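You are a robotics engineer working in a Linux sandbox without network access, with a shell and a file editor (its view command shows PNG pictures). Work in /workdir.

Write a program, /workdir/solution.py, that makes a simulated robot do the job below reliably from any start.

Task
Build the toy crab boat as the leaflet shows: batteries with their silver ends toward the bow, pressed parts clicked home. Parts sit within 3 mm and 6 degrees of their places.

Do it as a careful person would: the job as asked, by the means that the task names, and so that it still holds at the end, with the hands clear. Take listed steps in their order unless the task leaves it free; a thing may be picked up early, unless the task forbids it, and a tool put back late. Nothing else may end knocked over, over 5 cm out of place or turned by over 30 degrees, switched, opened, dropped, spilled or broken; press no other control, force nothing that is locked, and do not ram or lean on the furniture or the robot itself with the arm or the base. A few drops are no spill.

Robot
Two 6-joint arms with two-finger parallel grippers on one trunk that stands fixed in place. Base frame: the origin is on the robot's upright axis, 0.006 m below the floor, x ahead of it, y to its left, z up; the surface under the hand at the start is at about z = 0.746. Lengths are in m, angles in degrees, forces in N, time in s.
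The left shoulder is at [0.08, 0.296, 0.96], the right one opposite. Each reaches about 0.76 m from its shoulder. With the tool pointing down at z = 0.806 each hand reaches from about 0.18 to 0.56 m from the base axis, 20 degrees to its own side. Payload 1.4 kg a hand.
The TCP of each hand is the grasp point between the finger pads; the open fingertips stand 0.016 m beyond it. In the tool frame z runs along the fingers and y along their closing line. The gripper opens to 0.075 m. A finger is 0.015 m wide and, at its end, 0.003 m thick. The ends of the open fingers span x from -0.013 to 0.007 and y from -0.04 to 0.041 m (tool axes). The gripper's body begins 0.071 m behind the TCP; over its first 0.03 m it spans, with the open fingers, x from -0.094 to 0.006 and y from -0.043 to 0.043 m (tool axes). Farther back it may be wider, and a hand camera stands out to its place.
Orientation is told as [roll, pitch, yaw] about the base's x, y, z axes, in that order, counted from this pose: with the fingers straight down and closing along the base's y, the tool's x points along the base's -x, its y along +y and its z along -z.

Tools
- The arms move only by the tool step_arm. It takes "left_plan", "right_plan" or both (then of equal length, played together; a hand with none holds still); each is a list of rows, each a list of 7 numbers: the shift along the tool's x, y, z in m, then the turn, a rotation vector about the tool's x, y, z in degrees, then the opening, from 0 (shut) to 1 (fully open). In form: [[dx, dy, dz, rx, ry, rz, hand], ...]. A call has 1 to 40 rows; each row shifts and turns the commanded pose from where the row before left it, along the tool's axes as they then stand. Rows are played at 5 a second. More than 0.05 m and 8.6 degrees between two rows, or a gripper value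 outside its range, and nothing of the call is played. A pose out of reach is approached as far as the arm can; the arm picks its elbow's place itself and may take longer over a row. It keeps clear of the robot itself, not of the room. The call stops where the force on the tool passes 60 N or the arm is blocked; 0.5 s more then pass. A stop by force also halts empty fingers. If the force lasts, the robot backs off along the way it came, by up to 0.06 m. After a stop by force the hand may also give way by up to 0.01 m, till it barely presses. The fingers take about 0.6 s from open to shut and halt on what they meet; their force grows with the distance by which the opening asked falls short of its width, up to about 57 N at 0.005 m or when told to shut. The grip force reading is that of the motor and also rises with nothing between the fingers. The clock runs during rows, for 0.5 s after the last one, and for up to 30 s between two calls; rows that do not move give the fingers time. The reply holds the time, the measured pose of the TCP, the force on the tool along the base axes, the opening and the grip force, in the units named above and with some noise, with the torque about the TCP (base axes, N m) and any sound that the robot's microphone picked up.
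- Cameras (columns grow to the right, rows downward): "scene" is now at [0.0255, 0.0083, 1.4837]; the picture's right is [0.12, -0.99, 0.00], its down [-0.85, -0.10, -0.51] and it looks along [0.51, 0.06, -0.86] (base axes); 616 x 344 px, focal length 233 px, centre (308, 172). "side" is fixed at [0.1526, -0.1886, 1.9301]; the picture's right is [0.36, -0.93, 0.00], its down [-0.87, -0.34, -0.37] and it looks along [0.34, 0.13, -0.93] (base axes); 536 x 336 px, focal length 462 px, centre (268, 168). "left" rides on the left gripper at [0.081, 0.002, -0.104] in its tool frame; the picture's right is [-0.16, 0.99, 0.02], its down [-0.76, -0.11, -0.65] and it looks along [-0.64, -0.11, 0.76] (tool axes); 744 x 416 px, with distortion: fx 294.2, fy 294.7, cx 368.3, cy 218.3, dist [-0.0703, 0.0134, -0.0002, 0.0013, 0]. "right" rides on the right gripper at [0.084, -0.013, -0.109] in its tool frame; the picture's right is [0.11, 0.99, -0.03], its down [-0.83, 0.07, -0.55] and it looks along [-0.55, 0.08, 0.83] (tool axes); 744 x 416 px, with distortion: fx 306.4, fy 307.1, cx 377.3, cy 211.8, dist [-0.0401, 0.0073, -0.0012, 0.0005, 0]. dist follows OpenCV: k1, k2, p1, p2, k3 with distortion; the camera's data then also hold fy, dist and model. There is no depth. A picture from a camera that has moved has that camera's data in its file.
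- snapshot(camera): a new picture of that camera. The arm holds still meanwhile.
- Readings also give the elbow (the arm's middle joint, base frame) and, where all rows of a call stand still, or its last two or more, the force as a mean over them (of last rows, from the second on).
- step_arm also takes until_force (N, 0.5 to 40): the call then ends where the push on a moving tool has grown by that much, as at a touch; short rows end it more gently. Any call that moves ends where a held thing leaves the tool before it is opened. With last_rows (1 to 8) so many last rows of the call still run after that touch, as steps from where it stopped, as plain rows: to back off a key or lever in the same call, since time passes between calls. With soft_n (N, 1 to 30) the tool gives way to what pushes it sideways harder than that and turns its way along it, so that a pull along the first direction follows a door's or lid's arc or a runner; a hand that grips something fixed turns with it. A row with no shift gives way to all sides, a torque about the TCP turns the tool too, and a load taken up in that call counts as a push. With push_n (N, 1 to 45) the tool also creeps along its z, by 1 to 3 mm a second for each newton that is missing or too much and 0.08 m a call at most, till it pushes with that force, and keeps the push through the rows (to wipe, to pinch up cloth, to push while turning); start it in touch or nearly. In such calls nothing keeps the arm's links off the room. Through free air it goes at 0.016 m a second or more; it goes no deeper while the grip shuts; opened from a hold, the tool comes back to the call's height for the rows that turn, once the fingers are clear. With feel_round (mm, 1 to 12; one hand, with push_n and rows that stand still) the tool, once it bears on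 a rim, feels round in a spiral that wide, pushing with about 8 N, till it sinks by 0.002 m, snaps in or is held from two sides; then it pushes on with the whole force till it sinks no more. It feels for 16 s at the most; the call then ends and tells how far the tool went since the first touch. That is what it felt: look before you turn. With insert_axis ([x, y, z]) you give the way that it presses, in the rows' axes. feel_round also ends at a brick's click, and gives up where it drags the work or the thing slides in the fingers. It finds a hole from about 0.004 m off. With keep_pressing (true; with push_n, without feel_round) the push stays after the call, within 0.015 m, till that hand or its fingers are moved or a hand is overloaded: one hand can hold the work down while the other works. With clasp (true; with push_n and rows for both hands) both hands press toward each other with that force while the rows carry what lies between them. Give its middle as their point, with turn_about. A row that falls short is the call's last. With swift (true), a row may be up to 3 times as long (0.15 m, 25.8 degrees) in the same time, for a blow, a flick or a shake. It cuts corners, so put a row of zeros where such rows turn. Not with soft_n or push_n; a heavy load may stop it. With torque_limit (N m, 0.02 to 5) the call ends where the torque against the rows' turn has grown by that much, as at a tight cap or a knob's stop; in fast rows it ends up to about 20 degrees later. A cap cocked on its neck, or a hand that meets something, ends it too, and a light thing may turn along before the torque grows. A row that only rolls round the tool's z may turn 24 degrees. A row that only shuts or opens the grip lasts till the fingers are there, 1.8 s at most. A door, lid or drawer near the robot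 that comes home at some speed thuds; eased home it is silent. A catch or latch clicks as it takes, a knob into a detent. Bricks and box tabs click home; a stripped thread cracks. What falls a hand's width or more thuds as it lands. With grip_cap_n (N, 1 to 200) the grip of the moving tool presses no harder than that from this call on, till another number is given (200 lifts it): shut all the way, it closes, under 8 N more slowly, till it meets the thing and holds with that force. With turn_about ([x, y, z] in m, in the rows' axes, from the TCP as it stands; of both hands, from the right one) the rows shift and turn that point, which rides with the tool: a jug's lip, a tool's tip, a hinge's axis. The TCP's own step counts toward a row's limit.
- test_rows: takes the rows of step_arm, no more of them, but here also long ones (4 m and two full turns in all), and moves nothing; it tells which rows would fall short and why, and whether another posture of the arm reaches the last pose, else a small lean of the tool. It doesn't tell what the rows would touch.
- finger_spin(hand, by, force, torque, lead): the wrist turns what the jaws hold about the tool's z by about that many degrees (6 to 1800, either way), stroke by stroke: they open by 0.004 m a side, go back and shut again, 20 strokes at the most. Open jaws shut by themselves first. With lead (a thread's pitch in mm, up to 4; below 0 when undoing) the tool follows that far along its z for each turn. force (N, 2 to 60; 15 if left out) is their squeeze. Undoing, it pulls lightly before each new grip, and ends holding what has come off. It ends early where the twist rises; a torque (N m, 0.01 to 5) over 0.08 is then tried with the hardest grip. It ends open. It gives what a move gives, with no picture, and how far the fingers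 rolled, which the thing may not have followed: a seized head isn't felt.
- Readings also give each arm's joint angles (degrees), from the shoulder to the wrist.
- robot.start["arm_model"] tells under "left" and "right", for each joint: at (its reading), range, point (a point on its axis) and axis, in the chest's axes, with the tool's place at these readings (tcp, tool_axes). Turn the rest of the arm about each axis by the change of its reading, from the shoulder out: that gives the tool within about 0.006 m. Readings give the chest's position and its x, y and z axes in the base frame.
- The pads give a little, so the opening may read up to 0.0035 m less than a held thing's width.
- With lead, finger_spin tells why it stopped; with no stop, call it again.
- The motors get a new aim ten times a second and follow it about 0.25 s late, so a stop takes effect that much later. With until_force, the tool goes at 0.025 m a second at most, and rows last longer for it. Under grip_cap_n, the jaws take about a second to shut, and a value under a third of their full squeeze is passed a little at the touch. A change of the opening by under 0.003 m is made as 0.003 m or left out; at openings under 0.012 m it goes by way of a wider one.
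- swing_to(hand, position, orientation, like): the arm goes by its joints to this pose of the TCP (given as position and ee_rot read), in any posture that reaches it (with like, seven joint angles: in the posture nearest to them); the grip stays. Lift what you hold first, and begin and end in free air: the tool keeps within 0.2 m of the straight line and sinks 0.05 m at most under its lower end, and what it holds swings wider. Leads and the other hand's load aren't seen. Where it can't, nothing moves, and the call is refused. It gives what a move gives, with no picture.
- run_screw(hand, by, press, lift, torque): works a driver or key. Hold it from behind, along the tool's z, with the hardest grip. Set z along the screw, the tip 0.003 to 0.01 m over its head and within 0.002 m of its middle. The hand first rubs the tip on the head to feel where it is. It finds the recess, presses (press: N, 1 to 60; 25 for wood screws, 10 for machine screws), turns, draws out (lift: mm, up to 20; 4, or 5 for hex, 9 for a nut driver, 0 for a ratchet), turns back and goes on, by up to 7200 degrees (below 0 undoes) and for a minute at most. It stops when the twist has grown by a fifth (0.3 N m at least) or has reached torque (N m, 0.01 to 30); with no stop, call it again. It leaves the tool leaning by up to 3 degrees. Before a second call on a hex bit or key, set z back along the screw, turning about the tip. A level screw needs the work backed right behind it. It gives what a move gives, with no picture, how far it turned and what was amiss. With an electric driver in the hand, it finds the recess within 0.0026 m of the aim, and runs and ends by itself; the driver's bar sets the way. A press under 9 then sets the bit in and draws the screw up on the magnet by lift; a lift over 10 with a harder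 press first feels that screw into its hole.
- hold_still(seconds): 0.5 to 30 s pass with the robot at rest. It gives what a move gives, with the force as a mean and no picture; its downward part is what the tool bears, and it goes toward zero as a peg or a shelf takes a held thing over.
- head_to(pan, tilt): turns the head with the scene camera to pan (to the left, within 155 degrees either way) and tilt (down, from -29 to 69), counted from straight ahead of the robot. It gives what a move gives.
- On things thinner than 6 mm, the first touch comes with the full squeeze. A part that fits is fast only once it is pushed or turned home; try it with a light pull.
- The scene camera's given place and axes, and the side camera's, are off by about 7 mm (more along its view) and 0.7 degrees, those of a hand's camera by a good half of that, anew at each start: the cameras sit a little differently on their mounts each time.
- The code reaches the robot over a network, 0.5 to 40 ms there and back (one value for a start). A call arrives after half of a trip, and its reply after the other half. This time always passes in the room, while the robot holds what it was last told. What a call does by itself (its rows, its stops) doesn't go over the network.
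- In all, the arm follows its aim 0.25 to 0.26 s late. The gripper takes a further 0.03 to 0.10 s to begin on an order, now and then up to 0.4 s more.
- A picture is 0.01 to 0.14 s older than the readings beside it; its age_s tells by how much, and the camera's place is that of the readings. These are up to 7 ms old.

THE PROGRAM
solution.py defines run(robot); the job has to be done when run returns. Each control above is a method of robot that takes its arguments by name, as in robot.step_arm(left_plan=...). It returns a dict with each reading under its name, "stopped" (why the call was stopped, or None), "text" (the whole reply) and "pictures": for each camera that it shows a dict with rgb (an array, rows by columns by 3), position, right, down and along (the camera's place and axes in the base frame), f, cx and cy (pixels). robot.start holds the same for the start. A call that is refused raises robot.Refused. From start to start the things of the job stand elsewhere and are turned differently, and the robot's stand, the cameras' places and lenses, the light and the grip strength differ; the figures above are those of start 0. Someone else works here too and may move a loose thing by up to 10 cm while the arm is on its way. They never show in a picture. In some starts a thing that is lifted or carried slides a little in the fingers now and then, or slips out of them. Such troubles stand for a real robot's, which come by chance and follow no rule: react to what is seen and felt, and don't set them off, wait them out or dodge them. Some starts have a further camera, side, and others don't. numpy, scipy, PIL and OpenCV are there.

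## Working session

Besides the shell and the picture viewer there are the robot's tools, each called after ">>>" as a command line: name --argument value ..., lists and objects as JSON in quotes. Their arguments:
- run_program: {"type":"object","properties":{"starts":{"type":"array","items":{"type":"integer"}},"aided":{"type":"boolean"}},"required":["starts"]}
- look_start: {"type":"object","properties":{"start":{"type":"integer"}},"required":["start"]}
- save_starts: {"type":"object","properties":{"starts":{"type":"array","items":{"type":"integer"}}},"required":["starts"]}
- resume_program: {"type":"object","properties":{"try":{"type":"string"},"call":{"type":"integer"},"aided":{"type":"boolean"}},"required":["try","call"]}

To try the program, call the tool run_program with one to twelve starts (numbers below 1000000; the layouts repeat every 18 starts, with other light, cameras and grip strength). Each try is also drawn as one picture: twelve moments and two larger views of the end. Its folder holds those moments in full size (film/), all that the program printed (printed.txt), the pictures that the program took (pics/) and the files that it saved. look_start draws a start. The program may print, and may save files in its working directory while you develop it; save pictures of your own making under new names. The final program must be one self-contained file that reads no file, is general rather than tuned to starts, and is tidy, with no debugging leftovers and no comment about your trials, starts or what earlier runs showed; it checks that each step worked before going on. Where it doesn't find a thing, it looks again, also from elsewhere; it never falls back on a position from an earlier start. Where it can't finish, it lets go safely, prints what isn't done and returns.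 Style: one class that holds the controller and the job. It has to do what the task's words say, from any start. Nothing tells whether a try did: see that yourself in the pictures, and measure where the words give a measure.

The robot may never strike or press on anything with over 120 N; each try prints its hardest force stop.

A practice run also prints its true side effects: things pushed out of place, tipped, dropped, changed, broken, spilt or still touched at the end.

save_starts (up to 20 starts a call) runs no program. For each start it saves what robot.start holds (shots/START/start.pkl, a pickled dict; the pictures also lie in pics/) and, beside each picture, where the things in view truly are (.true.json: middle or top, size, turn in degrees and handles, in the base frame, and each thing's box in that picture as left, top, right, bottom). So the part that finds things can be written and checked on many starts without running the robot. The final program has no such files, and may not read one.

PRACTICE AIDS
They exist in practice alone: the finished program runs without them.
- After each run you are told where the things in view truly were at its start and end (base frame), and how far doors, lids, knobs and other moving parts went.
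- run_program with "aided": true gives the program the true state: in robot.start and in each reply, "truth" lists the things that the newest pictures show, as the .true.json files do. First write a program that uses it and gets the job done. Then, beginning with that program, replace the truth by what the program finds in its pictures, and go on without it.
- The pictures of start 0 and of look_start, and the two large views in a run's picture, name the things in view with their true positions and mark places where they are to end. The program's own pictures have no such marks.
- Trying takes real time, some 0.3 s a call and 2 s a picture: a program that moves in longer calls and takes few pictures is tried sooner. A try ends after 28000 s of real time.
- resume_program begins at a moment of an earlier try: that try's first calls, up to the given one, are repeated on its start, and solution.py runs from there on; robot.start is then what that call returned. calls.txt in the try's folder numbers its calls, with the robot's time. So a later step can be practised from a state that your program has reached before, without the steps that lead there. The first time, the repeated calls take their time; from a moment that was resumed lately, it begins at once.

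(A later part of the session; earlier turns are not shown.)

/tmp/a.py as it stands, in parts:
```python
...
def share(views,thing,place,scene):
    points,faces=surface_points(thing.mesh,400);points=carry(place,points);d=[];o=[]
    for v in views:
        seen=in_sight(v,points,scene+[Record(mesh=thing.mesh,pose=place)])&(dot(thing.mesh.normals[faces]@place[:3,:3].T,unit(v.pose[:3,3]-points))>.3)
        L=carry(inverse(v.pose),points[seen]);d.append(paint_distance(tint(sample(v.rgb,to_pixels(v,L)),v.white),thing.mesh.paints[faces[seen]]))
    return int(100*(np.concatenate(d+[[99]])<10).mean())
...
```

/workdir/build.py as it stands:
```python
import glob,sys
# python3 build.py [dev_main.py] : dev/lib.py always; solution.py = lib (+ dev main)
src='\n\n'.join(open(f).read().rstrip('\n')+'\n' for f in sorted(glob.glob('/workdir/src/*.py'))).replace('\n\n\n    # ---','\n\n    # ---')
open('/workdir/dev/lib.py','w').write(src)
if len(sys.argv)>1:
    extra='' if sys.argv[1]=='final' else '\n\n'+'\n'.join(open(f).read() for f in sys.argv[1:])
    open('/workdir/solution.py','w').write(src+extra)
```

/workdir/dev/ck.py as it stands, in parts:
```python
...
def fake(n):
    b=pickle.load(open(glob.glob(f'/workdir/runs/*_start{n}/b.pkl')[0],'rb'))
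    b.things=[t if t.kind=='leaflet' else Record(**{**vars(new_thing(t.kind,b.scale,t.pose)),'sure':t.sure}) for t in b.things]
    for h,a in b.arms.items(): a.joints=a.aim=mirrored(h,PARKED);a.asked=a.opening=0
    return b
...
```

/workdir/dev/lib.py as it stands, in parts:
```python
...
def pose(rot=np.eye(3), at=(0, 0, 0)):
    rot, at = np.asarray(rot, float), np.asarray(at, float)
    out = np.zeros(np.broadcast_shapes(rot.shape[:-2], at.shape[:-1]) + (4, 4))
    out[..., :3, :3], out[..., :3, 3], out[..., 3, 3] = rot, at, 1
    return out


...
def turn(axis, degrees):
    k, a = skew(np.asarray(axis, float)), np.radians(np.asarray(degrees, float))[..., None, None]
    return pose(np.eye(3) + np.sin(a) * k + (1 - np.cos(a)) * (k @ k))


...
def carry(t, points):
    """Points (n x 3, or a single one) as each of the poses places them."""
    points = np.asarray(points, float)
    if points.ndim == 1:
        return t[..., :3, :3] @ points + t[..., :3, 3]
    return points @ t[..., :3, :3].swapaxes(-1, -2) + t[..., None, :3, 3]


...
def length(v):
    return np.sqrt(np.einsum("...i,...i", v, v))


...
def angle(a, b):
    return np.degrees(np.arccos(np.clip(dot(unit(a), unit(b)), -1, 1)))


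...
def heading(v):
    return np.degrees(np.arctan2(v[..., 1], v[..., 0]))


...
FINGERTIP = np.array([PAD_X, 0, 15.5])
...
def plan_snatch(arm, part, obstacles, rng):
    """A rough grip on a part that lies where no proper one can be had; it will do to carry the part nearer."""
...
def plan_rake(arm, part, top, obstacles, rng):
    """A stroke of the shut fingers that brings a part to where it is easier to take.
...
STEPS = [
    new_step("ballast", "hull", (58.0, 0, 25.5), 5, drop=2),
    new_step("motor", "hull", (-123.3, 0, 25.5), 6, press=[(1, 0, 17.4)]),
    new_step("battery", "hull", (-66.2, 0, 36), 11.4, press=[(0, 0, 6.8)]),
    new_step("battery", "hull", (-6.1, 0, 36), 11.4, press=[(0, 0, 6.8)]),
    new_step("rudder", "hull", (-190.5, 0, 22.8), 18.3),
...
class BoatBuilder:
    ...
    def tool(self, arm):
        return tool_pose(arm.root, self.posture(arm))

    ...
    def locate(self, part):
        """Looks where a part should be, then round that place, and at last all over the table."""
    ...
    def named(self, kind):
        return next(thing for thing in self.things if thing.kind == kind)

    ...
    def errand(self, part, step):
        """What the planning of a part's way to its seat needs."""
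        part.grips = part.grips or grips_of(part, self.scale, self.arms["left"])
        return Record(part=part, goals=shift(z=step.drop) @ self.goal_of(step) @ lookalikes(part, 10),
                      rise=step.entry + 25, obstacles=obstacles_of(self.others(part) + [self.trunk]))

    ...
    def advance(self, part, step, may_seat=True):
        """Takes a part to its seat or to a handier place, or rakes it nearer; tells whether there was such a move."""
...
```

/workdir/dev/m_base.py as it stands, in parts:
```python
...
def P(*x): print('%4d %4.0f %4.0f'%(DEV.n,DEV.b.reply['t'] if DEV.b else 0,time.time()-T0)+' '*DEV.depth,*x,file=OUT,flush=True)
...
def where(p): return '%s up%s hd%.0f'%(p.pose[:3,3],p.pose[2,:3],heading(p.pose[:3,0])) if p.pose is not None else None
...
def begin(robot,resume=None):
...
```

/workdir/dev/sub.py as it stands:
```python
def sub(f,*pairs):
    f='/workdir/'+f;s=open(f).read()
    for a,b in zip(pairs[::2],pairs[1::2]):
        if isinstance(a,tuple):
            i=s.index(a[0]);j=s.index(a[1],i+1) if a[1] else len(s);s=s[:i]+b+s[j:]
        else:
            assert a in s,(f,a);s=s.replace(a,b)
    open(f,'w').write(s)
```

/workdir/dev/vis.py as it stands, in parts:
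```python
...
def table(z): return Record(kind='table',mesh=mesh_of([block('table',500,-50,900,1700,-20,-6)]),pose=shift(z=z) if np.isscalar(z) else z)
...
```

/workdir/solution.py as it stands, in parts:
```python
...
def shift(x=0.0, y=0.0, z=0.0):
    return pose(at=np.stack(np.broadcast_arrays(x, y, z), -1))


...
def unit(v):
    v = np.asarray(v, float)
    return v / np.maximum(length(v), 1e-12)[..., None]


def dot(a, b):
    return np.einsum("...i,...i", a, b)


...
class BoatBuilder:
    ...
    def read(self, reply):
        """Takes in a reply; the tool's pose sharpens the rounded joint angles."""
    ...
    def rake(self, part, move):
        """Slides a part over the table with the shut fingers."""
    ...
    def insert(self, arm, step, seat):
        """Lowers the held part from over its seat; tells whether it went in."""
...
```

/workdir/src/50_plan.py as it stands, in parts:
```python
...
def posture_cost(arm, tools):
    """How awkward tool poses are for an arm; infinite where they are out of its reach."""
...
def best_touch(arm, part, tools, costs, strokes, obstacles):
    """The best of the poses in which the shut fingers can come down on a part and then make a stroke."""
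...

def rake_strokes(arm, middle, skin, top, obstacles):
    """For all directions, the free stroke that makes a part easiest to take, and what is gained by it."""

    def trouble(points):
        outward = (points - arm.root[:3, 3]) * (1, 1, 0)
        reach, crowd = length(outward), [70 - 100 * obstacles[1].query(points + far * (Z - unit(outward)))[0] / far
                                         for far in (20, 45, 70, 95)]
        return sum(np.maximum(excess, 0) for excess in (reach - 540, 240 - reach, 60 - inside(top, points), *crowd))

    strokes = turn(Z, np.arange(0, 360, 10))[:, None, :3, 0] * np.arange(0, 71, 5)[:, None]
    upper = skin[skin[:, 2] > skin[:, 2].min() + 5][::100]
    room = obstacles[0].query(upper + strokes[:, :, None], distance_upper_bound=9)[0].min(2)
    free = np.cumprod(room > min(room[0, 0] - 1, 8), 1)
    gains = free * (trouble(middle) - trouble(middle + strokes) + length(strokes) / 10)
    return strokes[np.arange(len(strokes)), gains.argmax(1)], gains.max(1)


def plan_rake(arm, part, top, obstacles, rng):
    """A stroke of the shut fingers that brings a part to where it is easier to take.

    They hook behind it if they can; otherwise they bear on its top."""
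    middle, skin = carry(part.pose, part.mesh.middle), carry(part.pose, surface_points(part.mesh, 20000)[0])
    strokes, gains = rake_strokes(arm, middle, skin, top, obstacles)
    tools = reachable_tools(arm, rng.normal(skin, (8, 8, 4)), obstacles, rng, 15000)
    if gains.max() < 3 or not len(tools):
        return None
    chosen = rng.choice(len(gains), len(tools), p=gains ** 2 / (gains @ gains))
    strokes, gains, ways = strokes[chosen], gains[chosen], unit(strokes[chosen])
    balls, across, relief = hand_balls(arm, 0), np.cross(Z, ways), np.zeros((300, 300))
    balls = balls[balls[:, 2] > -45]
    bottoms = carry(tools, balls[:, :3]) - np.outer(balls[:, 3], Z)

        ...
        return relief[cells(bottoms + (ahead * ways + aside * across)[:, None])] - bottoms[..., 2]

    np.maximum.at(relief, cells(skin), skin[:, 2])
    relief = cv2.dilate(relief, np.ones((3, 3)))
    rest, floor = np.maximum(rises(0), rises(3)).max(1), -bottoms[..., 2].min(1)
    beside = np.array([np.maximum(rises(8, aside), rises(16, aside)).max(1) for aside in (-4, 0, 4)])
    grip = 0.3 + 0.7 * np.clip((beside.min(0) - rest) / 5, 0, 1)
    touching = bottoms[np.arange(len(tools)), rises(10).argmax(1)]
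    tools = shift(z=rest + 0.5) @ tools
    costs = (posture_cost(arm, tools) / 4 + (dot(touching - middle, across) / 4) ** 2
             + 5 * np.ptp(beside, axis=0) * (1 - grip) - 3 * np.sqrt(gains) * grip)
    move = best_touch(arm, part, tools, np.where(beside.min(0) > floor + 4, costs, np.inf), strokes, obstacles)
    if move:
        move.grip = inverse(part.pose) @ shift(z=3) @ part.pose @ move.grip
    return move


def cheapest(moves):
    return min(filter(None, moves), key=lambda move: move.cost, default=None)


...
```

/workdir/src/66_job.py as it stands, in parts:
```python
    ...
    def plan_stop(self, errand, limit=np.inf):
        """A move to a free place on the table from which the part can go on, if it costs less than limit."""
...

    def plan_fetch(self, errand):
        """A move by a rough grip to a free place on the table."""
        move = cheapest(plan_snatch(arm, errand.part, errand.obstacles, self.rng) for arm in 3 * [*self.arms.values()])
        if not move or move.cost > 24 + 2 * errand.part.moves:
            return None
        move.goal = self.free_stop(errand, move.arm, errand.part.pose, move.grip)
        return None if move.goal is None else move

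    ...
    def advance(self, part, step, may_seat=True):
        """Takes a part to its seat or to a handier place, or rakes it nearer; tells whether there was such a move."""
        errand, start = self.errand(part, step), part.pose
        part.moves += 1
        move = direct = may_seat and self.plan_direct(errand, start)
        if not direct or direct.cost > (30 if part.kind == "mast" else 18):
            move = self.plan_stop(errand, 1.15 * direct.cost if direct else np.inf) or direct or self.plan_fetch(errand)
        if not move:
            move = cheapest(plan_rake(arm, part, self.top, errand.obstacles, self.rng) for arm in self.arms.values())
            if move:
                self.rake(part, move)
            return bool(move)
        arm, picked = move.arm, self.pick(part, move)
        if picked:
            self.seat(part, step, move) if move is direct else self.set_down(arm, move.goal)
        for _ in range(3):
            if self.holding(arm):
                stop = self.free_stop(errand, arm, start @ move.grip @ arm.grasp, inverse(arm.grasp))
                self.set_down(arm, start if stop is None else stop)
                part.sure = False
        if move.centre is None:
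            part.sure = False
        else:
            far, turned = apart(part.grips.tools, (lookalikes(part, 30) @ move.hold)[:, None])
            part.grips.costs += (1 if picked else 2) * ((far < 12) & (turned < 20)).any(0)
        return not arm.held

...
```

```bash
cd /workdir; cat dev/ck.py; sed -n 60,110p dev/m_base.py | cut -c1-260; cat dev/m_t.py | cut -c1-200; ls shots | tr '\n' ' '; cat dev/ck.py | wc -l; grep -n "def reach_doubt" -A6 src/*.py; grep -n "JOINT_LOW\b.*=" src/*.py | head -3; grep -n "def joint_room" -A4 src/*.py;  grep -n "def table_room" -A6 src/*.py; grep -n "def hand_balls" -A14 src/*.py; grep -n "def finger_balls" -A16 src/*.py
```

```text
import os;os.environ.setdefault('OPENBLAS_NUM_THREADS','1')
import sys;sys.path.insert(0,'/workdir/dev')
from lib import *
import pickle,glob,time
np.set_printoptions(precision=1,suppress=True,linewidth=220)
def ck(run,n):
    b=BoatBuilder.__new__(BoatBuilder);vars(b).update(pickle.load(open(glob.glob('/workdir/runs/*'+run)[-1]+f'/ck{n}.pkl','rb')));return b
def fake(n):
    b=pickle.load(open(glob.glob(f'/workdir/runs/*_start{n}/b.pkl')[0],'rb'))
    b.things=[t if t.kind=='leaflet' else Record(**{**vars(new_thing(t.kind,b.scale,t.pose)),'sure':t.sure}) for t in b.things]
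    for h,a in b.arms.items(): a.joints=a.aim=mirrored(h,PARKED);a.asked=a.opening=0
    return b
COL={'wood':(140,190,220),'brown':(50,80,120),'slipway':(40,70,110),'blue':(110,50,20),'oxide':(40,40,140),'black':(20,20,20),'white':(240,240,240),'lead':(90,90,90),'red':(30,30,220),'cell':(40,100,20),'green':(60,130,40),'net':(40,90,190),'orange':(30,110,250),'yellow':(30,190,230),'red lamp':(0,0,255),'green lamp':(0,220,0),'brass':(40,160,190),'any':(200,200,255)}
def topmap(b,k=.55,label=''):
    im=np.full((int(900*k),int(1500*k),3),170,np.uint8);px=lambda p:np.round(np.stack([(700-p[...,1])*k,(1000-p[...,0])*k],-1)).astype(np.int32)
    cv2.fillConvexPoly(im,px(b.top),(215,215,215));F=[];names=list(PAINTS)
    for t in b.scene():
        c=carry(t.pose,t.mesh.corners)[t.mesh.faces];F+=[(f[:,2].mean(),f,names[p]) for f,p in zip(c,t.mesh.paints)]
    for _,f,p in sorted(F,key=lambda x:x[0]): cv2.fillConvexPoly(im,px(f),COL.get(p,(150,150,150)))
    for a in b.arms.values():
        for r in(690,750): cv2.circle(im,tuple(map(int,px(a.root[:3,3]))),int(r*k),(255,0,0),1)
    cv2.putText(im,str(label),(5,25),0,.9,(0,0,255),2);return im
def fake_views(n,b):
    _,V,_=pickle.load(open(glob.glob(f'/workdir/runs/*_start{n}/cal2.pkl')[0],'rb'))
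    for a in b.arms.values(): a.odds=paint_odds(a.white)
    for v in V:
        v.white,v.odds=b.arms[v.hand].white,b.arms[v.hand].odds
        for x in [v]+v.robot: x.pose=b.trunk.pose@x.pose
    return V
def rundir(run): return glob.glob('/workdir/runs/*'+run)[-1]
def pictures(run):
    "call number -> picture file"
    d=rundir(run);F=sorted((f for f in glob.glob(d+'/pics/*.png') if '/000_' not in f),key=lambda f:int(os.path.basename(f).split('_')[0]))
    return dict(zip([int(l.split()[0]) for l in open(d+'/calls.txt') if 'snapshot' in l],F))
def picture(f):
    import json;return {**json.load(open(f[:-3]+'json')),'rgb':cv2.imread(f)[...,::-1]}
def plays(run): return {int(w[0]):(w[1],w[2],np.array(w[3:],float)) for w in map(str.split,open(rundir(run)+'/plays.txt'))}
def survey_of(run):
    d=rundir(run);f=d+'/cal2.pkl'
    if not os.path.exists(f):
        st=pickle.load(open('/workdir/shots/%s/start.pkl'%run.split('start')[1],'rb'));b=BoatBuilder(Record(start=st));V=[];PI=list(pictures(run).values());M={}
        for h,a in b.arms.items(): M[h]=inverse(tool_pose(arm_root(h),a.joints))@a.lens.pose;a.joints=a.aim=mirrored(h,PARKED);a.opening=a.asked=0
        for h,a in b.arms.items():
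            for a.aim in mirrored(h,SURVEY):
                p=picture(PI[len(V)]);a.joints=solve_arm(arm_root(h),camera_pose(p)@inverse(M[h]));b.robot.snapshot=lambda camera:{'text':'','pictures':{camera:p}};V.append(b.snapshot(a))
            a.joints=a.aim=mirrored(h,PARKED)
        M=b.calibrate(V);b.robot=b.reply=None;pickle.dump((b,V,M),open(f,'wb'))
    return pickle.load(open(f,'rb'))
def cropv(v,at,size,n,bodies=(),scene=()):
    a=np.array(at)-v.pose[:3,3];d=length(a);a=a/d;r=unit(np.cross(a,Z));W=pose(np.stack([r,np.cross(a,r),a],1),v.pose[:3,3]);f=n*d/size
    y,x=np.mgrid[:n,:n];uv=to_pixels(v,carry(inverse(v.pose)@W,np.stack([(x-n/2)/f,(y-n/2)/f,1+0*x],-1))).astype(np.float32)
    im=(255*(cv2.remap(v.rgb,uv,None,cv2.INTER_CUBIC)/255)**.8).astype(np.uint8)
    for body in bodies:
        p=carry(inverse(W)@body.pose,visible_edges(v,body,list(scene) or list(bodies),300,None).points)
        for q in p[:,:2]/p[:,2:]*f+n/2: abs(q).max()<3000 and cv2.circle(im,(int(q[0]*16),int(q[1]*16)),8,(0,255,255),-1,cv2.LINE_AA,4)
    return im[...,::-1].copy()
def cropl(v,at,size,n,lines):
    im=cropv(v,at,size,n);a=np.array(at)-v.pose[:3,3];d=length(a);a=a/d;r=unit(np.cross(a,Z));W=pose(np.stack([r,np.cross(a,r),a],1),v.pose[:3,3]);f=n*d/size
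    for l in lines:
        if l.view is v:
            p=carry(inverse(W)@l.body.pose,l.edges.points)
            for q,w in zip(p[:,:2]/p[:,2:]*f+n/2,l.fit):
                if abs(q).max()<3000: cv2.circle(im,(int(q[0]*16),int(q[1]*16)),10,(255,0,255) if w<.25 else (255,255,0) if l.body is lines[0].body else (0,255,0),-1,cv2.LINE_AA,4)
    return im
def spy_fit():
    import lib;F=[];f=lib.fit_edges
    def g(*a,**k): r=f(*a,**k);F.append(r);return r
    lib.fit_edges=g;return F
SURVEYED=lambda:[f[14:-6] for f in sorted(glob.glob('/workdir/runs/*/b.pkl'),key=lambda f:int(f[:-6].split('start')[1]))]
def surveyed(run):
    b=ck(run,70) if os.path.exists(rundir(run)+'/ck70.pkl') and int(run.split('start')[1])>17 else None
    _,V,_=survey_of(run)
    for a in b.arms.values(): a.odds=paint_odds(a.white)
    for v in V:
        v.white,v.odds=b.arms[v.hand].white,b.arms[v.hand].odds
        for x in [v]+v.robot: x.pose=b.trunk.pose@x.pose
    return b,V
hook('play',lambda s,a,*x,**k:(a.joints,a.aim,sys._getframe(2).f_code.co_name),lambda s,r,c,a,*x,**k:print(DEV.n,c[2],a.hand,*np.r_[c[0],c[1],a.joints,a.aim,s.reply[a.hand+'_contact_force'],a.opening].round(3),file=PL,flush=True))
def capped(f):
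    def g(s,p,st):
        DEV.cap=DEV.n+450
        try: r=f(s,p,st)
        except Skip: r=False
        DEV.cap=1e9;r or P('SKIPPED');return r or st.kind not in('deck','wheelhouse','roof') and not any(a.held for a in s.arms.values())
    return g
BoatBuilder.fit_part=capped(BoatBuilder.fit_part)
hook('inspect',None,lambda s,r,c,p,pl:p.sure or pickle.dump(([slim(v) for v in r],p.kind,pl),open('insp%d.pkl'%DEV.n,'wb')))
hook('fit_part',lambda s,p,st:(save(s),P('=====',st.kind)),lambda s,r,c,p,st:P('=====',st.kind,bool(r)))
hook('gather',lambda s:(save(s),P('===== gather')),lambda s,r,c:P('===== gather',True))
hook('pick',lambda s,p,m:(save(s),P('pick',p.kind,where(p),mv(p,m))),lambda s,r,c,p,m:P('picked',r,'op %.1f'%m.arm.opening))
hook('rake',lambda s,p,m:(save(s),P('RAKE',p.kind,m.arm.hand,'c%.0f'%m.cost,m.stroke[:2].round(),where(p))))
hook('tamp',lambda s,p,st:(save(s),P('tamp')))
hook('drive',lambda s,p,st:(save(s),P('tamp DRIVE')))
hook('grip',None,lambda s,r,c,p,m:sys._getframe(2).f_code.co_name=='drive' and P('grip',r,where(p),mv(p,m)))
hook('swivel',lambda s,p,st:(save(s),P('swivel')),lambda s,r,*a:r or P('noswivel'))
hook('see_boat',lambda s,v,p:s.named('hull').pose,lambda s,r,c,v,p:(apart(c,s.named('hull').pose)[0]>3 or apart(c,s.named('hull').pose)[0]==0) and P('boat',(inverse(c)@s.named('hull').pose)[:3,3]))
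hook('watch',lambda s,a,g,e,eyes:len(eyes),lambda s,r,c,a,g,e,eyes:len(eyes)>c or P('NOWATCH'))
hook('approach',None,lambda s,r,c,p,m,side:r is None and P('noappr'))
hook('fits_in',None,lambda s,r,c,*a:r or P('NOFIT'))
hook('see_grasp',lambda s,a,*x:(a.grasp,DEV.k),lambda s,r,c,a,*x:(not r or DEV.k-c[1]>9 or apart(c[0],a.grasp)[0]>4) and P('slid',r,DEV.k-c[1],np.array(apart(c[0],a.grasp))))
hook('holding',lambda s,a:a.held,lambda s,r,c,a:c and not r and P('LOST'))
hook('settle',lambda s,*a,**k:DEV.n,lambda s,r,c,*a,**k:(r>1.4 or DEV.n-c>5) and P('settle',DEV.n-c,'%.1f'%r))
hook('travel',None,lambda s,r,c,a,g:r or P('NO WAY',a.hand,s.posture(a),g))
hook('locate',None,lambda s,r,c,p:P('locate',r,where(p)))
hook('search',None,lambda s,r,c,p,v,m,re:P('search',re,len(v),r and '%.2f'%r.score))
def mis(s,p,st): return six_of(inverse(s.seat_of(p,st))@p.pose)*[1,1,1,57,57,57]
hook('check_seat',None,lambda s,r,c,p,st,*v:P('misfit',mis(s,p,st),'' if p.sure else 'unsure'))
def off(s,a): return six_of(inverse(DEV.seat)@s.tool(a)@a.grasp)*[1,1,1,57,57,57]
hook('insert',lambda s,a,st,seat:setattr(DEV,'seat',seat),lambda s,r,c,a,st,seat:P('inserted',r,off(s,a),'entry %.1f'%(st.entry*s.scale)))
DEV.z=[]
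def rt(s,a,seat,d): return ((s.tool(a)@a.grasp-seat)[:3,3]-(d+2.5)*Z)@turn(Z,heading(seat[:3,3]-a.root[:3,3]))[:3,:3]
hook('rub',lambda s,a,seat,d:(DEV.n,rt(s,a,seat,d)),lambda s,r,c,a,seat,d:P('rub',DEV.n-c[0],c[1],rt(s,a,seat,d)))
hook('caught',None,lambda s,r,c,a,st:P('caught',r,a.held and (a.held.pose-s.seat_of(a.held,st))[:3,3]))
hook('push',None,lambda s,r,c,a,pt,f,*x:DEV.z.append(round(-np.ravel(f)[-1])))
hook('press_home',lambda s,*a:DEV.z.clear(),lambda s,r,c,a,*x:P('pressed',s.clicks>0,np.array(DEV.z[-2:-1]),'op %.1f'%a.opening))
class U(pickle.Unpickler):
    def find_class(s,m,n): return Record if n=='BoatBuilder' else super().find_class(m,n)
def quick(b):
    R=U(open(glob.glob(f'/workdir/runs/01[234]_start{START}')[0]+'/b.pkl','rb')).load();b.scale,b.top,b.trunk=R.scale,R.top,R.trunk
    b.things=[t if t.kind=='leaflet' else Record(**{**vars(new_thing(t.kind,b.scale,t.pose)),'sure':t.sure}) for t in R.things]
    for h,a in b.arms.items():
        r=R.arms[h];a.root,a.faults,a.mount,a.white=r.root,r.faults,r.mount,r.white;b.swing(a,mirrored(h,PARKED));a.asked=0;a.odds=paint_odds(a.white)
def begin(robot,resume=None):
    if robot.start['t']>0: robot.start['pictures']=pickle.load(open('/workdir/shots/0/start.pkl','rb'))['pictures']
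    b=DEV.b=BoatBuilder(Spy(robot))
    if robot.start['t']>0:
        d,DEV.n,DEV.steps=[l for l in open('/workdir/dev/resume') if '_start%d '%START in l][-1].split();DEV.n=int(DEV.n);vars(b).update(pickle.load(open(f'/workdir/runs/{d}/ck{DEV.n}.pkl','rb')))
        for a in b.arms.values(): a.odds=paint_odds(a.white)
def upset(b,part,step,target):
    for _ in range(3):
        starts=part.pose@lookalikes(part,10)
        if angle(starts[:,2,:3],target).min()<35: return True
        e=b.errand(part,step);arms=b.arms.values();ups=unit(b.rng.normal(size=(3000,3)))
        stops=free_stops(part,standing_poses(part.mesh,ups[angle(ups[:,None],starts[:,2,:3]).min(1)>60]),b.top,e.obstacles,b.rng,4000//len(starts))
        total=link_costs(arms,part,stops,starts,LIFT,e.obstacles)+angle(stops[:,2,:3],target)/2
        m=next(filter(None,(best_move(arms,part,part.pose,stops[n]@lookalikes(part,10),LIFT,e.obstacles,35) for n in total.argsort()[:30] if np.isfinite(total[n]))),None)
        if not m: b.advance(part,step,False)
        elif b.pick(part,m): b.set_down(m.arm,m.goal)
        if not(part.sure or b.locate(part)): return False
    return angle((part.pose@lookalikes(part,10))[:,2,:3],target).min()<35
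hook('plan_tumble',None,lambda s,r,c,e,st:P('TUMBLE',r and round(angle(r.goal[:3,2],Z))))
def run(robot):
    b=begin(robot)
    for kind,target in {0:(('creel',-Z),('ballast',Y)),1:(('roof',-Z),('motor',Y)),2:(('hatch',-Z),('wheelhouse',-Z))}[START]:
        part=min((t for t in b.things if t.kind==kind),key=lambda t:length(t.pose[:2,3]-(380,0)));step=next(s for s in STEPS if s.kind==kind)
        if time.time()-T0>800: break
        DEV.cap=DEV.n+250
        try:
            P('===== upset',kind,upset(b,part,step,target))
            for _ in range(3):
                if not(part.sure or b.locate(part)) or angle((part.pose@part.twins)[:,:3,2],Z).min()<10: break
                b.advance(part,step,False)
            P('===== end',where(part),part.sure)
        except Skip: P('SKIP')
0 1 10 105 11 110 114 12 13 14 15 16 17 18 19 2 20 21 22 23 26 27 28 29 3 31 34 35 36 4 41 42 43 44 45 46 47 49 5 50 51 53 59 6 7 71 8 9 77
src/10_arm.py:94:def reach_doubt(joints):
src/10_arm.py-95-    """How unsure the readings are of the reach of a nearly straight arm."""
src/10_arm.py-96-    return 0.35 * np.maximum(47 - joints[..., 2], 0)
src/10_arm.py-97-
src/10_arm.py-98-
src/10_arm.py-99-def elbow_jitter(joints):
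src/10_arm.py-100-    """How far off the elbow's motor is aimed, as the robot meets each new aim to half a millimetre only."""
src/10_arm.py:8:JOINT_LOW = np.array([-110, -60, 26, -86, -84, -116])
src/10_arm.py:89:def joint_room(joints):
src/10_arm.py-90-    """How far the tightest joint is from its limit."""
src/10_arm.py-91-    return np.minimum(joints - JOINT_LOW, JOINT_HIGH - joints).min(-1)
src/10_arm.py-92-
src/10_arm.py-93-
src/50_plan.py:48:def table_room(poses, balls):
src/50_plan.py-49-    """For each pose, the height of the lowest ball over the table, which the fingertips may touch."""
src/50_plan.py-50-    return (poses[:, 2, :3] @ balls[:, :3].T + poses[:, 2, 3:] - balls[:, 3] + 2 * (balls[:, 3] < 2)).min(1)
src/50_plan.py-51-
src/50_plan.py-52-
src/50_plan.py-53-def ball_room(obstacles, poses, balls, enough, table=True):
src/50_plan.py-54-    """For each pose, the least distance of the balls from the table and the obstacles, up to enough."""
src/50_plan.py:39:def hand_balls(arm, opening, rough=False):
src/50_plan.py-40-    """The hand, in the tool's frame."""
src/50_plan.py-41-    finger = FINGER_BALLS + (0, opening / 2, 0, 0)
src/50_plan.py-42-    if rough:
src/50_plan.py-43-        finger = np.vstack([finger[finger[:, 3] < 5][::4] + (0, 0, 0, 1), finger[finger[:, 3] >= 5]])
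src/50_plan.py-44-    finger = np.vstack([finger, [(x, opening / 2 + 16, -66, 10) for x in (-84, -57, -31, -4)]])
src/50_plan.py-45-    return np.vstack([finger, finger * (1, -1, 1, 1), PALM_BALLS, np.r_[carry(arm.mount, (0, 0, -14)), 16]])
src/50_plan.py-46-
src/50_plan.py-47-
src/50_plan.py-48-def table_room(poses, balls):
src/50_plan.py-49-    """For each pose, the height of the lowest ball over the table, which the fingertips may touch."""
src/50_plan.py-50-    return (poses[:, 2, :3] @ balls[:, :3].T + poses[:, 2, 3:] - balls[:, 3] + 2 * (balls[:, 3] < 2)).min(1)
src/50_plan.py-51-
src/50_plan.py-52-
src/50_plan.py-53-def ball_room(obstacles, poses, balls, enough, table=True):
src/50_plan.py:3:def finger_balls():
src/50_plan.py-4-    balls, z = [], 14.5
src/50_plan.py-5-    while z > FINGER[0, 0]:
src/50_plan.py-6-        aft, fore, inner, outer = (np.interp(z, FINGER[:, 0], column) for column in FINGER.T[1:])
src/50_plan.py-7-        radius = max((outer - inner) / 2, 1.4)
src/50_plan.py-8-        spacing = 1.2 * radius + 2.2
src/50_plan.py-9-        balls += [(x, inner + radius, z, radius)
src/50_plan.py-10-                  for x in np.linspace(aft + radius - 1, fore - radius + 0.5, int((fore - aft) / spacing) + 1)]
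src/50_plan.py-11-        z -= spacing
src/50_plan.py-12-    return np.array(balls)
src/50_plan.py-13-
src/50_plan.py-14-
src/50_plan.py-15-# Balls are rows of x, y, z and radius.
src/50_plan.py-16-FINGER_BALLS = finger_balls()
src/50_plan.py-17-PALM_BALLS = np.array([(x, y, -78, 19) for x in (-77, -55, -33, -11) for y in (-26, 0, 26)]
src/50_plan.py-18-                      + [(-44, 0, z, 36) for z in (-110, -140, -170)] + [(x, 0, -120, 15) for x in range(10, 91, 20)])
src/50_plan.py-19-LINK_BALLS = {2: np.array([(x, 0, 60, 44) for x in (50, 100, 150, 200)] + [(0, 0, 0, 50), (240, 0, 60, 50)]),
```

```bash
cd /workdir/dev; cat > t70.py <<'E'
from ck import *
import lib
b=fake(11);p=b.named('drum');print(b.scale,p.pose[:3,3],heading(p.pose[:3,1]))
b.things=[t for t in b.things if t.kind in('hull','slipway','rack','leaflet','mast','drum')]
print([(t.kind,t.pose[:3,3].round()) for t in b.things])
st=next(s for s in STEPS if s.kind=='drum');a=b.arms['left']
for xy,hd in (((771,62),23),((771,62),70),((771,62),-20),((821,151),23),((760,65),23)):
    p.pose=pose(at=[*xy,p.pose[2,3]])@turn(Z,hd);e=b.errand(p,st)
    print(xy,hd,'reach',length((p.pose-a.root)[:2,3]).round(),heading((p.pose-a.root)[:3,3]).round())
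    t=time.time()
    for _ in range(3):
        m=plan_snatch(a,p,e.obstacles,b.rng);print('  snatch',m and (round(m.cost),round(m.width),angle(m.tool[:3,2],-Z).round(),m.tool[2,:2].round(2),carry(m.grip,FINGERTIP).round()))
    for _ in range(3):
        m=plan_rake(a,p,b.top,e.obstacles,b.rng)
        if m: T=p.pose@m.grip;print('  rake',round(m.cost,1),'tilt',angle(T[:3,2],-Z).round(),'hd',heading(T[:3,2]).round(),'xz,yz',T[2,:2].round(2),'tip',(carry(T,FINGERTIP)-p.pose[:3,3]*(1,1,0)),'in part',carry(m.grip,FINGERTIP),'stroke',m.stroke,'in part',m.stroke@p.pose[:3,:3])
        else: print('  no rake')
    print('  t',round(time.time()-t))
E
timeout 280 python3 t70.py
```

```text
0.9517895110322171 [763.1  49.4  10.1] -67.83065720132657
[('leaflet', array([ 650., -213.,    2.])), ('hull', array([ 434., -319.,    0.])), ('slipway', array([ 434., -319.,    0.])), ('rack', array([571.,  16.,   1.])), ('drum', array([763.,  49.,  10.])), ('mast', array([659., -71.,  -0.]))]Traceback (most recent call last):
  File "/workdir/dev/t70.py", line 8, in <module>
    p.pose=pose(at=[*xy,p.pose[2,3]])@turn(Z,hd);e=b.errand(p,st)
                                                   ~~~~~~~~^^^^^^
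  File "/workdir/dev/lib.py", line 2728, in errand
    return Record(part=part, goals=shift(z=step.drop) @ self.goal_of(step) @ lookalikes(part, 10),
                                                        ~~~~~~~~~~~~^^^^^^
  File "/workdir/dev/lib.py", line 2700, in goal_of
    base = self.named(step.base)
  File "/workdir/dev/lib.py", line 2696, in named
    return next(thing for thing in self.things if thing.kind == kind)
StopIteration
```

```bash
cd /workdir/dev; sed -i "s/'mast','drum')/'mast','drum','deck')/; s/((771,62),23),((771,62),70),((771,62),-20),((821,151),23),((760,65),23)/((763,49),23),((770,52),23),((770,52),70),((770,52),-20),((815,140),23)/" t70.py; timeout 280 python3 t70.py
```

```text
0.9517895110322171 [763.1  49.4  10.1] -67.83065720132657
[('leaflet', array([ 650., -213.,    2.])), ('hull', array([ 434., -319.,    0.])), ('slipway', array([ 434., -319.,    0.])), ('deck', array([ 282., -305.,   -1.])), ('rack', array([571.,  16.,   1.])), ('drum', array([763.,  49.,  10.])), ('mast', array([659., -71.,  -0.]))]
(763, 49) 23 reach 750.0 -20.0
  snatch (30, 15, np.float64(64.0), array([-0.5,  0.7]), array([-4.,  2.,  4.]))
  snatch (29, 16, np.float64(65.0), array([-0.5,  0.7]), array([-3.,  3.,  4.]))
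  snatch (30, 16, np.float64(64.0), array([-0.6,  0.7]), array([-3.,  3.,  4.]))
  rake -13.2 tilt 68.0 hd -12.0 xz,yz [-0.  -0.9] tip [11.3  5.7 23.1] in part [12.6  0.8 13. ] stroke [-65.8  23.9   0. ] in part [-51.2  47.7   0. ]
  rake -8.9 tilt 68.0 hd -10.0 xz,yz [-0.1 -0.9] tip [ 8.5  5.  24.3] in part [ 9.8  1.3 14.2] stroke [-53.6  45.    0. ] in part [-31.8  62.4   0. ]
  rake -8.2 tilt 61.0 hd -18.0 xz,yz [-0.  -0.9] tip [-0.4  3.4 24.3] in part [ 1.   3.2 14.2] stroke [-35.   60.6   0. ] in part [-8.5 69.5  0. ]
  t 30
(770, 52) 23 reach 756.0 -19.0
  snatch (35, 14, np.float64(66.0), array([-0.1, -0.9]), array([ 3., 21.,  4.]))
  snatch (33, 15, np.float64(61.0), array([0. , 0.9]), array([ 1., 18.,  4.]))
  snatch (34, 16, np.float64(63.0), array([-0.4,  0.8]), array([-5.,  8.,  4.]))
  rake -7.7 tilt 68.0 hd -14.0 xz,yz [-0.  -0.9] tip [ 0.9  4.9 24.8] in part [ 2.8  4.1 14.7] stroke [-45.   53.6   0. ] in part [-20.5  66.9   0. ]
  rake -7.6 tilt 67.0 hd 1.0 xz,yz [-0.  -0.9] tip [ 3.2  4.8 24.6] in part [ 4.9  3.2 14.5] stroke [-45.   53.6   0. ] in part [-20.5  66.9   0. ]
  rake -7.4 tilt 68.0 hd -17.0 xz,yz [-0.1 -0.9] tip [ 2.4  8.5 24.9] in part [ 5.5  6.9 14.8] stroke [-53.6  45.    0. ] in part [-31.8  62.4   0. ]
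  t 28
(770, 52) 70 reach 756.0 -19.0
  snatch (32, 15, np.float64(65.0), array([ 0. , -0.9]), array([-1., 17.,  3.]))
  snatch (31, 15, np.float64(62.0), array([ 0. , -0.9]), array([-1., 17.,  3.]))
  snatch (31, 15, np.float64(62.0), array([ 0. , -0.9]), array([-1., 17.,  3.]))
  rake -10.9 tilt 67.0 hd -1.0 xz,yz [-0.4 -0.8] tip [ -4.4 -14.2  19.1] in part [-14.8  -0.7   9.1] stroke [-35.   60.6   0. ] in part [45.  53.6  0. ]
  rake -10.5 tilt 69.0 hd 2.0 xz,yz [-0.3 -0.9] tip [ -7.2 -11.   21.2] in part [-12.8   3.   11.1] stroke [-23.9  65.8   0. ] in part [53.6 45.   0. ]
  rake -12.1 tilt 68.0 hd -2.0 xz,yz [-0.4 -0.9] tip [ -3.  -15.5  19.2] in part [-15.6  -2.5   9.2] stroke [-23.9  65.8   0. ] in part [53.6 45.   0. ]
  t 30
(770, 52) -20 reach 756.0 -19.0
  snatch None
  snatch None
  snatch None
  rake -9.9 tilt 72.0 hd -31.0 xz,yz [-0.4  0.9] tip [13.8 23.  22.2] in part [ 5.1 26.3 12.2] stroke [-45.  -53.6   0. ] in part [-23.9 -65.8   0. ]
  rake -7.6 tilt 67.0 hd -31.0 xz,yz [-0.2  0.9] tip [ -7.9 -31.1  18.7] in part [  3.2 -31.9   8.7] stroke [ 0. 70.  0.] in part [-23.9  65.8   0. ]
  rake -3.5 tilt 65.0 hd -2.0 xz,yz [-0.1 -0.9] tip [13.1 29.4 18.1] in part [ 2.3 32.1  8. ] stroke [-53.6 -45.    0. ] in part [-35.  -60.6   0. ]
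  t 23
(815, 140) 23 reach 776.0 -12.0
  snatch (54, 14, np.float64(70.0), array([-0.2,  0.9]), array([-10.,  11.,   4.]))
  snatch (54, 14, np.float64(71.0), array([-0.3,  0.9]), array([-9., 12.,  5.]))
  snatch (54, 12, np.float64(73.0), array([-0.4,  0.9]), array([-10.,  10.,   5.]))
  rake 6.4 tilt 75.0 hd 3.0 xz,yz [-0.1 -1. ] tip [-9.2 12.  26. ] in part [-3.8 14.6 15.9] stroke [-70.   0.   0.] in part [-64.4  27.4   0. ]
  rake 4.0 tilt 70.0 hd -29.0 xz,yz [-0.   0.9] tip [-8.7  8.  26.5] in part [-4.9 10.7 16.4] stroke [-60.6  35.    0. ] in part [-42.1  55.9   0. ]
  rake -1.8 tilt 70.0 hd -25.0 xz,yz [0.  0.9] tip [-10.2   7.1  26. ] in part [-6.6 10.5 16. ] stroke [-60.6  35.    0. ] in part [-42.1  55.9   0. ]
  t 9
```

```bash
cd /workdir; rm -rf /tmp/src_bak13; cp -r src /tmp/src_bak13; cp solution.py /tmp/solution_064.py; grep -c "rolling_share" src/50_plan.py; cat > /tmp/e.py <<'E'
import sys;sys.path.insert(0,'/workdir/dev')
from sub import sub
sub('src/50_plan.py','''def plan_rake(arm, part, top, obstacles, rng):
''','''def rolling_share(arm, part, tools, strokes):
    """How much of each stroke the fingers can make on top of a part; a round one shoots away if they run off it."""
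    axis = Z if part.axis is None else part.pose[:3, :3] @ part.axis
    if abs(axis[2]) > 0.5:
        return np.ones(len(tools))
    middle, away = carry(part.pose, part.mesh.middle), unit(np.cross(Z, axis))
    away *= np.sign(away @ (middle - arm.root[:3, 3]))
    overhang = (carry(tools, FINGERTIP) - middle) @ away
    return np.clip(1.6 * (overhang - 3) / np.maximum(abs(strokes @ away), length(strokes) / 2), 0, 1)


def plan_rake(arm, part, top, obstacles, rng):
''','''    tools = shift(z=rest + 0.5) @ tools
    costs = (posture_cost(arm, tools) / 4 + (dot(touching - middle, across) / 4) ** 2
             + 5 * np.ptp(beside, axis=0) * (1 - grip) - 3 * np.sqrt(gains) * grip)
    move = best_touch(arm, part, tools, np.where(beside.min(0) > floor + 4, costs, np.inf), strokes, obstacles)
''','''    share = np.where(grip > 0.9, 1, rolling_share(arm, part, tools, strokes))
    tools, strokes = shift(z=rest + 0.5) @ tools, share[:, None] * strokes
    costs = (posture_cost(arm, tools) / 4 + (dot(touching - middle, across) / 4) ** 2
             + 5 * np.ptp(beside, axis=0) * (1 - grip) - 3 * np.sqrt(gains) * grip + 20 * (1 - share))
    useful = (beside.min(0) > floor + 4) & (length(strokes) > 4)
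    move = best_touch(arm, part, tools, np.where(useful, costs, np.inf), strokes, obstacles)
''')
sub('src/66_job.py','''    def plan_fetch(self, errand):
        """A move by a rough grip to a free place on the table."""
''','''    def plan_fetch(self, errand, limit=np.inf):
        """A move by a rough grip to a free place on the table, if it costs no more than limit."""
''','''move.cost > 24 + 2 * errand.part.moves:''','''move.cost > limit:''',
'''            move = self.plan_stop(errand, 1.15 * direct.cost if direct else np.inf) or direct or self.plan_fetch(errand)
        if not move:
            move = cheapest(plan_rake(arm, part, self.top, errand.obstacles, self.rng) for arm in self.arms.values())
            if move:
                self.rake(part, move)
            return bool(move)
''','''            move = self.plan_stop(errand, 1.15 * direct.cost if direct else np.inf) or direct
        move = move or self.plan_fetch(errand, 24 + 2 * part.moves)
        if not move:
            stroke = cheapest(plan_rake(arm, part, self.top, errand.obstacles, self.rng) for arm in self.arms.values())
            if stroke:
                self.rake(part, stroke)
                return True
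            move = part.moves > 2 and self.plan_fetch(errand)
        if not move:
            return False
''')
E
python3 /tmp/e.py; python3 build.py; cd dev; sed -i 's/    for _ in range(3):\n        m=plan_snatch//' t70.py; python3 - <<'E'
s=open('t70.py').read().replace("for _ in range(3):\n        m=plan_snatch","for _ in range(1):\n        m=plan_snatch").replace("((763,49),23),","((750,45),23),((763,49),23),")
open('t70.py','w').write(s)
E
timeout 280 python3 t70.py; sed -n 110,130p m_base.py | cut -c1-250
```

```text
0
0.9517895110322171 [763.1  49.4  10.1] -67.83065720132657
[('leaflet', array([ 650., -213.,    2.])), ('hull', array([ 434., -319.,    0.])), ('slipway', array([ 434., -319.,    0.])), ('deck', array([ 282., -305.,   -1.])), ('rack', array([571.,  16.,   1.])), ('drum', array([763.,  49.,  10.])), ('mast', array([659., -71.,  -0.]))]
(750, 45) 23 reach 739.0 -20.0
  snatch (24, 16, np.float64(62.0), array([-0.5,  0.7]), array([-4.,  6.,  4.]))
  rake -15.4 tilt 60.0 hd 1.0 xz,yz [-0.1 -0.9] tip [15.3 15.5 20.1] in part [20.1  8.3 10. ] stroke [-65.8 -23.9   0. ] in part [-69.9   3.7   0. ]
  rake -20.1 tilt 64.0 hd -37.0 xz,yz [-0.3  0.9] tip [16.5  6.8 19.5] in part [17.8 -0.2  9.4] stroke [-70.   0.   0.] in part [-64.4  27.4   0. ]
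  rake -13.2 tilt 65.0 hd -40.0 xz,yz [-0.2  0.9] tip [15.8  1.6 20.9] in part [15.2 -4.7 10.8] stroke [-65.8 -23.9   0. ] in part [-69.9   3.7   0. ]
  t 16
(763, 49) 23 reach 750.0 -20.0
  snatch (29, 16, np.float64(63.0), array([-0.6,  0.7]), array([-4.,  6.,  4.]))
  rake -4.1 tilt 66.0 hd -9.0 xz,yz [-0.4 -0.8] tip [-9.  -9.4 17.9] in part [-12.   -5.1   7.8] stroke [ 0. 70.  0.] in part [27.4 64.4  0. ]
  rake -3.9 tilt 66.0 hd -21.0 xz,yz [-0.4  0.8] tip [ 8.7 19.3 21.9] in part [15.6 14.4 11.8] stroke [-53.6 -45.    0. ] in part [-66.9 -20.5   0. ]
  rake -4.6 tilt 65.0 hd -22.0 xz,yz [-0.1  0.9] tip [-11.1 -11.5  15.9] in part [-14.7  -6.2   5.8] stroke [ 0. 70.  0.] in part [27.4 64.4  0. ]
  t 14
(770, 52) 23 reach 756.0 -19.0
  snatch (33, 15, np.float64(62.0), array([0.1, 0.9]), array([ 2., 19.,  3.]))
  rake -5.0 tilt 67.0 hd -42.0 xz,yz [-0.1  0.9] tip [-11.5 -10.1  19.3] in part [-14.5  -4.8   9.2] stroke [ 0. 70.  0.] in part [27.4 64.4  0. ]
  rake -5.4 tilt 69.0 hd -17.0 xz,yz [-0.1 -0.9] tip [ -9.9 -11.3  17.7] in part [-13.5  -6.6   7.6] stroke [ 0. 70.  0.] in part [27.4 64.4  0. ]
  rake -4.0 tilt 63.0 hd -40.0 xz,yz [-0.1  0.9] tip [-10.5 -11.9  19. ] in part [-14.3  -6.8   8.9] stroke [ 0. 70.  0.] in part [27.4 64.4  0. ]
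  t 14
(770, 52) 70 reach 756.0 -19.0
  snatch (31, 15, np.float64(64.0), array([0. , 0.9]), array([-1., 17.,  3.]))
  rake -10.4 tilt 65.0 hd -34.0 xz,yz [-0.2  0.9] tip [ 6.2 15.1 19.3] in part [16.3 -0.7  9.3] stroke [-53.6 -45.    0. ] in part [-60.6  35.    0. ]
  rake -11.8 tilt 68.0 hd -5.0 xz,yz [-0.3 -0.9] tip [ -3.1 -19.8  17. ] in part [-19.6  -3.9   7. ] stroke [-23.9  65.8   0. ] in part [53.6 45.   0. ]
  rake -9.4 tilt 65.0 hd -7.0 xz,yz [-0.2 -0.9] tip [ -6.2 -17.1  18.2] in part [-18.2  -0.1   8.1] stroke [-12.2  68.9   0. ] in part [60.6 35.   0. ]
  t 15
(770, 52) -20 reach 756.0 -19.0
  snatch None
  rake 10.5 tilt 75.0 hd -6.0 xz,yz [-0.3 -0.9] tip [ -0.6 -24.7  24.4] in part [  7.9 -23.4  14.4] stroke [ 0.  15.8  0. ] in part [-5.4 14.9  0. ]
  rake -4.4 tilt 64.0 hd -10.0 xz,yz [-0.1 -0.9] tip [10.9 31.6 18. ] in part [-0.6 33.4  7.9] stroke [-35.  -60.6   0. ] in part [-12.2 -68.9   0. ]
  rake 2.8 tilt 68.0 hd -33.0 xz,yz [-0.3  0.9] tip [-10.5 -32.5  14.7] in part [  1.2 -34.1   4.6] stroke [-12.2  68.9   0. ] in part [-35.   60.6   0. ]
  t 12
(815, 140) 23 reach 776.0 -12.0
  snatch (53, 15, np.float64(72.0), array([-0.4,  0.9]), array([-8., 12.,  5.]))
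  no rake
  no rake
  no rake
  t 6
        for a in b.arms.values(): a.odds=paint_odds(a.white)
    elif START<18: quick(b)
    else: P('explored',b.explore(),'%.3f'%b.scale,[t.kind for t in b.things if t.kind!='leaflet' and not t.sure])
    b.trunk.mesh=TRUNK_MESH;return b
```

```bash
cd /workdir; cat > /tmp/e.py <<'E'
import sys;sys.path.insert(0,'/workdir/dev')
from sub import sub
sub('src/50_plan.py','''def rake_strokes(arm, middle, skin, top, obstacles):
''','''def rolling_way(arm, part):
    """The direction in which a round part would roll away from an arm, or None."""
    axis = Z if part.axis is None else part.pose[:3, :3] @ part.axis
    way = np.cross(Z, axis)
    return None if abs(axis[2]) > 0.5 else unit(way) * np.sign(way @ (part.pose - arm.root)[:3, 3])


def rake_strokes(arm, middle, skin, away, top, obstacles):
''','''    gains = free * (trouble(middle) - trouble(middle + strokes) + length(strokes) / 10)
''','''    gains = free * (trouble(middle) - trouble(middle + strokes) + length(strokes) / 10)
    if away is not None:
        gains = np.minimum(gains, 3 * (trouble(middle) - trouble(middle + strokes @ np.outer(away, away))))
''','''def rolling_share(arm, part, tools, strokes):
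    """How much of each stroke the fingers can make on top of a part; a round one shoots away if they run off it."""
    axis = Z if part.axis is None else part.pose[:3, :3] @ part.axis
    if abs(axis[2]) > 0.5:
        return np.ones(len(tools))
    middle, away = carry(part.pose, part.mesh.middle), unit(np.cross(Z, axis))
    away *= np.sign(away @ (middle - arm.root[:3, 3]))
    overhang = (carry(tools, FINGERTIP) - middle) @ away
    return np.clip(1.6 * (overhang - 3) / np.maximum(abs(strokes @ away), length(strokes) / 2), 0, 1)


''','','''    strokes, gains = rake_strokes(arm, middle, skin, top, obstacles)
''','''    away = rolling_way(arm, part)
    strokes, gains = rake_strokes(arm, middle, skin, away, top, obstacles)
''','''    share = np.where(grip > 0.9, 1, rolling_share(arm, part, tools, strokes))
''','''    share = np.ones(len(tools))
    if away is not None:  # a round part would shoot away if the fingers ran off its top, so they stop short of that
        overhang = (carry(tools, FINGERTIP) - middle) @ away
        rolled = np.maximum(abs(strokes @ away), length(strokes) / 2)
        share = np.where(grip > 0.9, 1, np.clip(1.6 * (overhang - 3) / rolled, 0, 1))
''')
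E
python3 /tmp/e.py; python3 build.py; cd dev; timeout 280 python3 t70.py; cd ..; cat > dev/m_v.py <<'E'
def run(robot):
    b=begin(robot);part=b.named('drum');step=next(s for s in STEPS if s.kind=='drum');DEV.cap=DEV.n+170
    try:
        for _ in range(7):
            if not(part.sure or b.locate(part)) or part.pose[0,3]<690 or time.time()-T0>600: break
            P('===== advance',b.advance(part,step,False))
        P('===== end',where(part),part.sure)
    except Skip: P('SKIP')
E
python3 build.py dev/m_base.py dev/m_v.py
```

```text
0.9517895110322171 [763.1  49.4  10.1] -67.83065720132657
[('leaflet', array([ 650., -213.,    2.])), ('hull', array([ 434., -319.,    0.])), ('slipway', array([ 434., -319.,    0.])), ('deck', array([ 282., -305.,   -1.])), ('rack', array([571.,  16.,   1.])), ('drum', array([763.,  49.,  10.])), ('mast', array([659., -71.,  -0.]))]
(750, 45) 23 reach 739.0 -20.0
  snatch (24, 16, np.float64(62.0), array([-0.5,  0.7]), array([-4.,  6.,  4.]))
  rake -17.5 tilt 62.0 hd 2.0 xz,yz [-0.  -0.9] tip [13.7 10.4 21. ] in part [16.7  4.3 11. ] stroke [-68.9  12.2   0. ] in part [-58.7  38.1   0. ]
  rake -17.9 tilt 62.0 hd -32.0 xz,yz [-0.2  0.9] tip [15.5 10.1 19.6] in part [18.2  3.3  9.5] stroke [-70.   0.   0.] in part [-64.4  27.4   0. ]
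  rake -13.2 tilt 65.0 hd -40.0 xz,yz [-0.2  0.9] tip [15.8  1.6 20.9] in part [15.2 -4.7 10.8] stroke [-65.8 -23.9   0. ] in part [-69.9   3.7   0. ]
  t 15
(763, 49) 23 reach 750.0 -20.0
  snatch (29, 16, np.float64(63.0), array([-0.6,  0.7]), array([-4.,  6.,  4.]))
  rake -0.5 tilt 67.0 hd -34.0 xz,yz [-0.5  0.8] tip [ 4.  24.7 22.8] in part [13.4 21.1 12.7] stroke [-35.  -60.6   0. ] in part [-55.9 -42.1   0. ]
  rake -3.9 tilt 66.0 hd -21.0 xz,yz [-0.4  0.8] tip [ 8.7 19.3 21.9] in part [15.6 14.4 11.8] stroke [-53.6 -45.    0. ] in part [-66.9 -20.5   0. ]
  rake -0.7 tilt 66.0 hd -23.0 xz,yz [-0.4  0.8] tip [ 9.2 27.5 18.7] in part [19.2 21.7  8.6] stroke [-53.6 -45.    0. ] in part [-66.9 -20.5   0. ]
  t 14
(770, 52) 23 reach 756.0 -19.0
  snatch (33, 15, np.float64(62.0), array([0.1, 0.9]), array([ 2., 19.,  3.]))
  rake 1.2 tilt 69.0 hd -27.0 xz,yz [-0.3  0.9] tip [ 9.8 30.7 11. ] in part [21.  24.4  1. ] stroke [-45.  -53.6   0. ] in part [-62.4 -31.8   0. ]
  rake 1.7 tilt 61.0 hd -28.0 xz,yz [0.1 0.9] tip [ 3.2 26.9 16.6] in part [13.5 23.5  6.5] stroke [-35.  -60.6   0. ] in part [-55.9 -42.1   0. ]
  rake 3.8 tilt 71.0 hd -8.0 xz,yz [-0.2 -0.9] tip [12.4  7.8 23.8] in part [14.5  2.3 13.7] stroke [-28.2  23.6   0. ] in part [-16.7  32.8   0. ]
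  t 13
(770, 52) 70 reach 756.0 -19.0
  snatch (31, 15, np.float64(64.0), array([0. , 0.9]), array([-1., 17.,  3.]))
  no rake
  no rake
  no rake
  t 11
(770, 52) -20 reach 756.0 -19.0
  snatch None
  rake -7.9 tilt 73.0 hd -30.0 xz,yz [-0.4  0.9] tip [15.1 23.1 22.4] in part [ 6.3 26.9 12.4] stroke [-35.  -60.6   0. ] in part [-12.2 -68.9   0. ]
  rake -3.3 tilt 70.0 hd -26.0 xz,yz [-0.2  0.9] tip [-10.8 -27.3  18.6] in part [ -0.9 -29.4   8.6] stroke [ 0. 70.  0.] in part [-23.9  65.8   0. ]
  rake -4.4 tilt 63.0 hd -35.0 xz,yz [-0.1  0.9] tip [-11.6 -28.6  18. ] in part [ -1.1 -30.9   8. ] stroke [12.2 68.9  0. ] in part [-12.2  68.9   0. ]
  t 12
(815, 140) 23 reach 776.0 -12.0
  snatch (51, 15, np.float64(73.0), array([-0.4,  0.9]), array([-8., 11.,  5.]))
  no rake
  no rake
  no rake
  t 6
```

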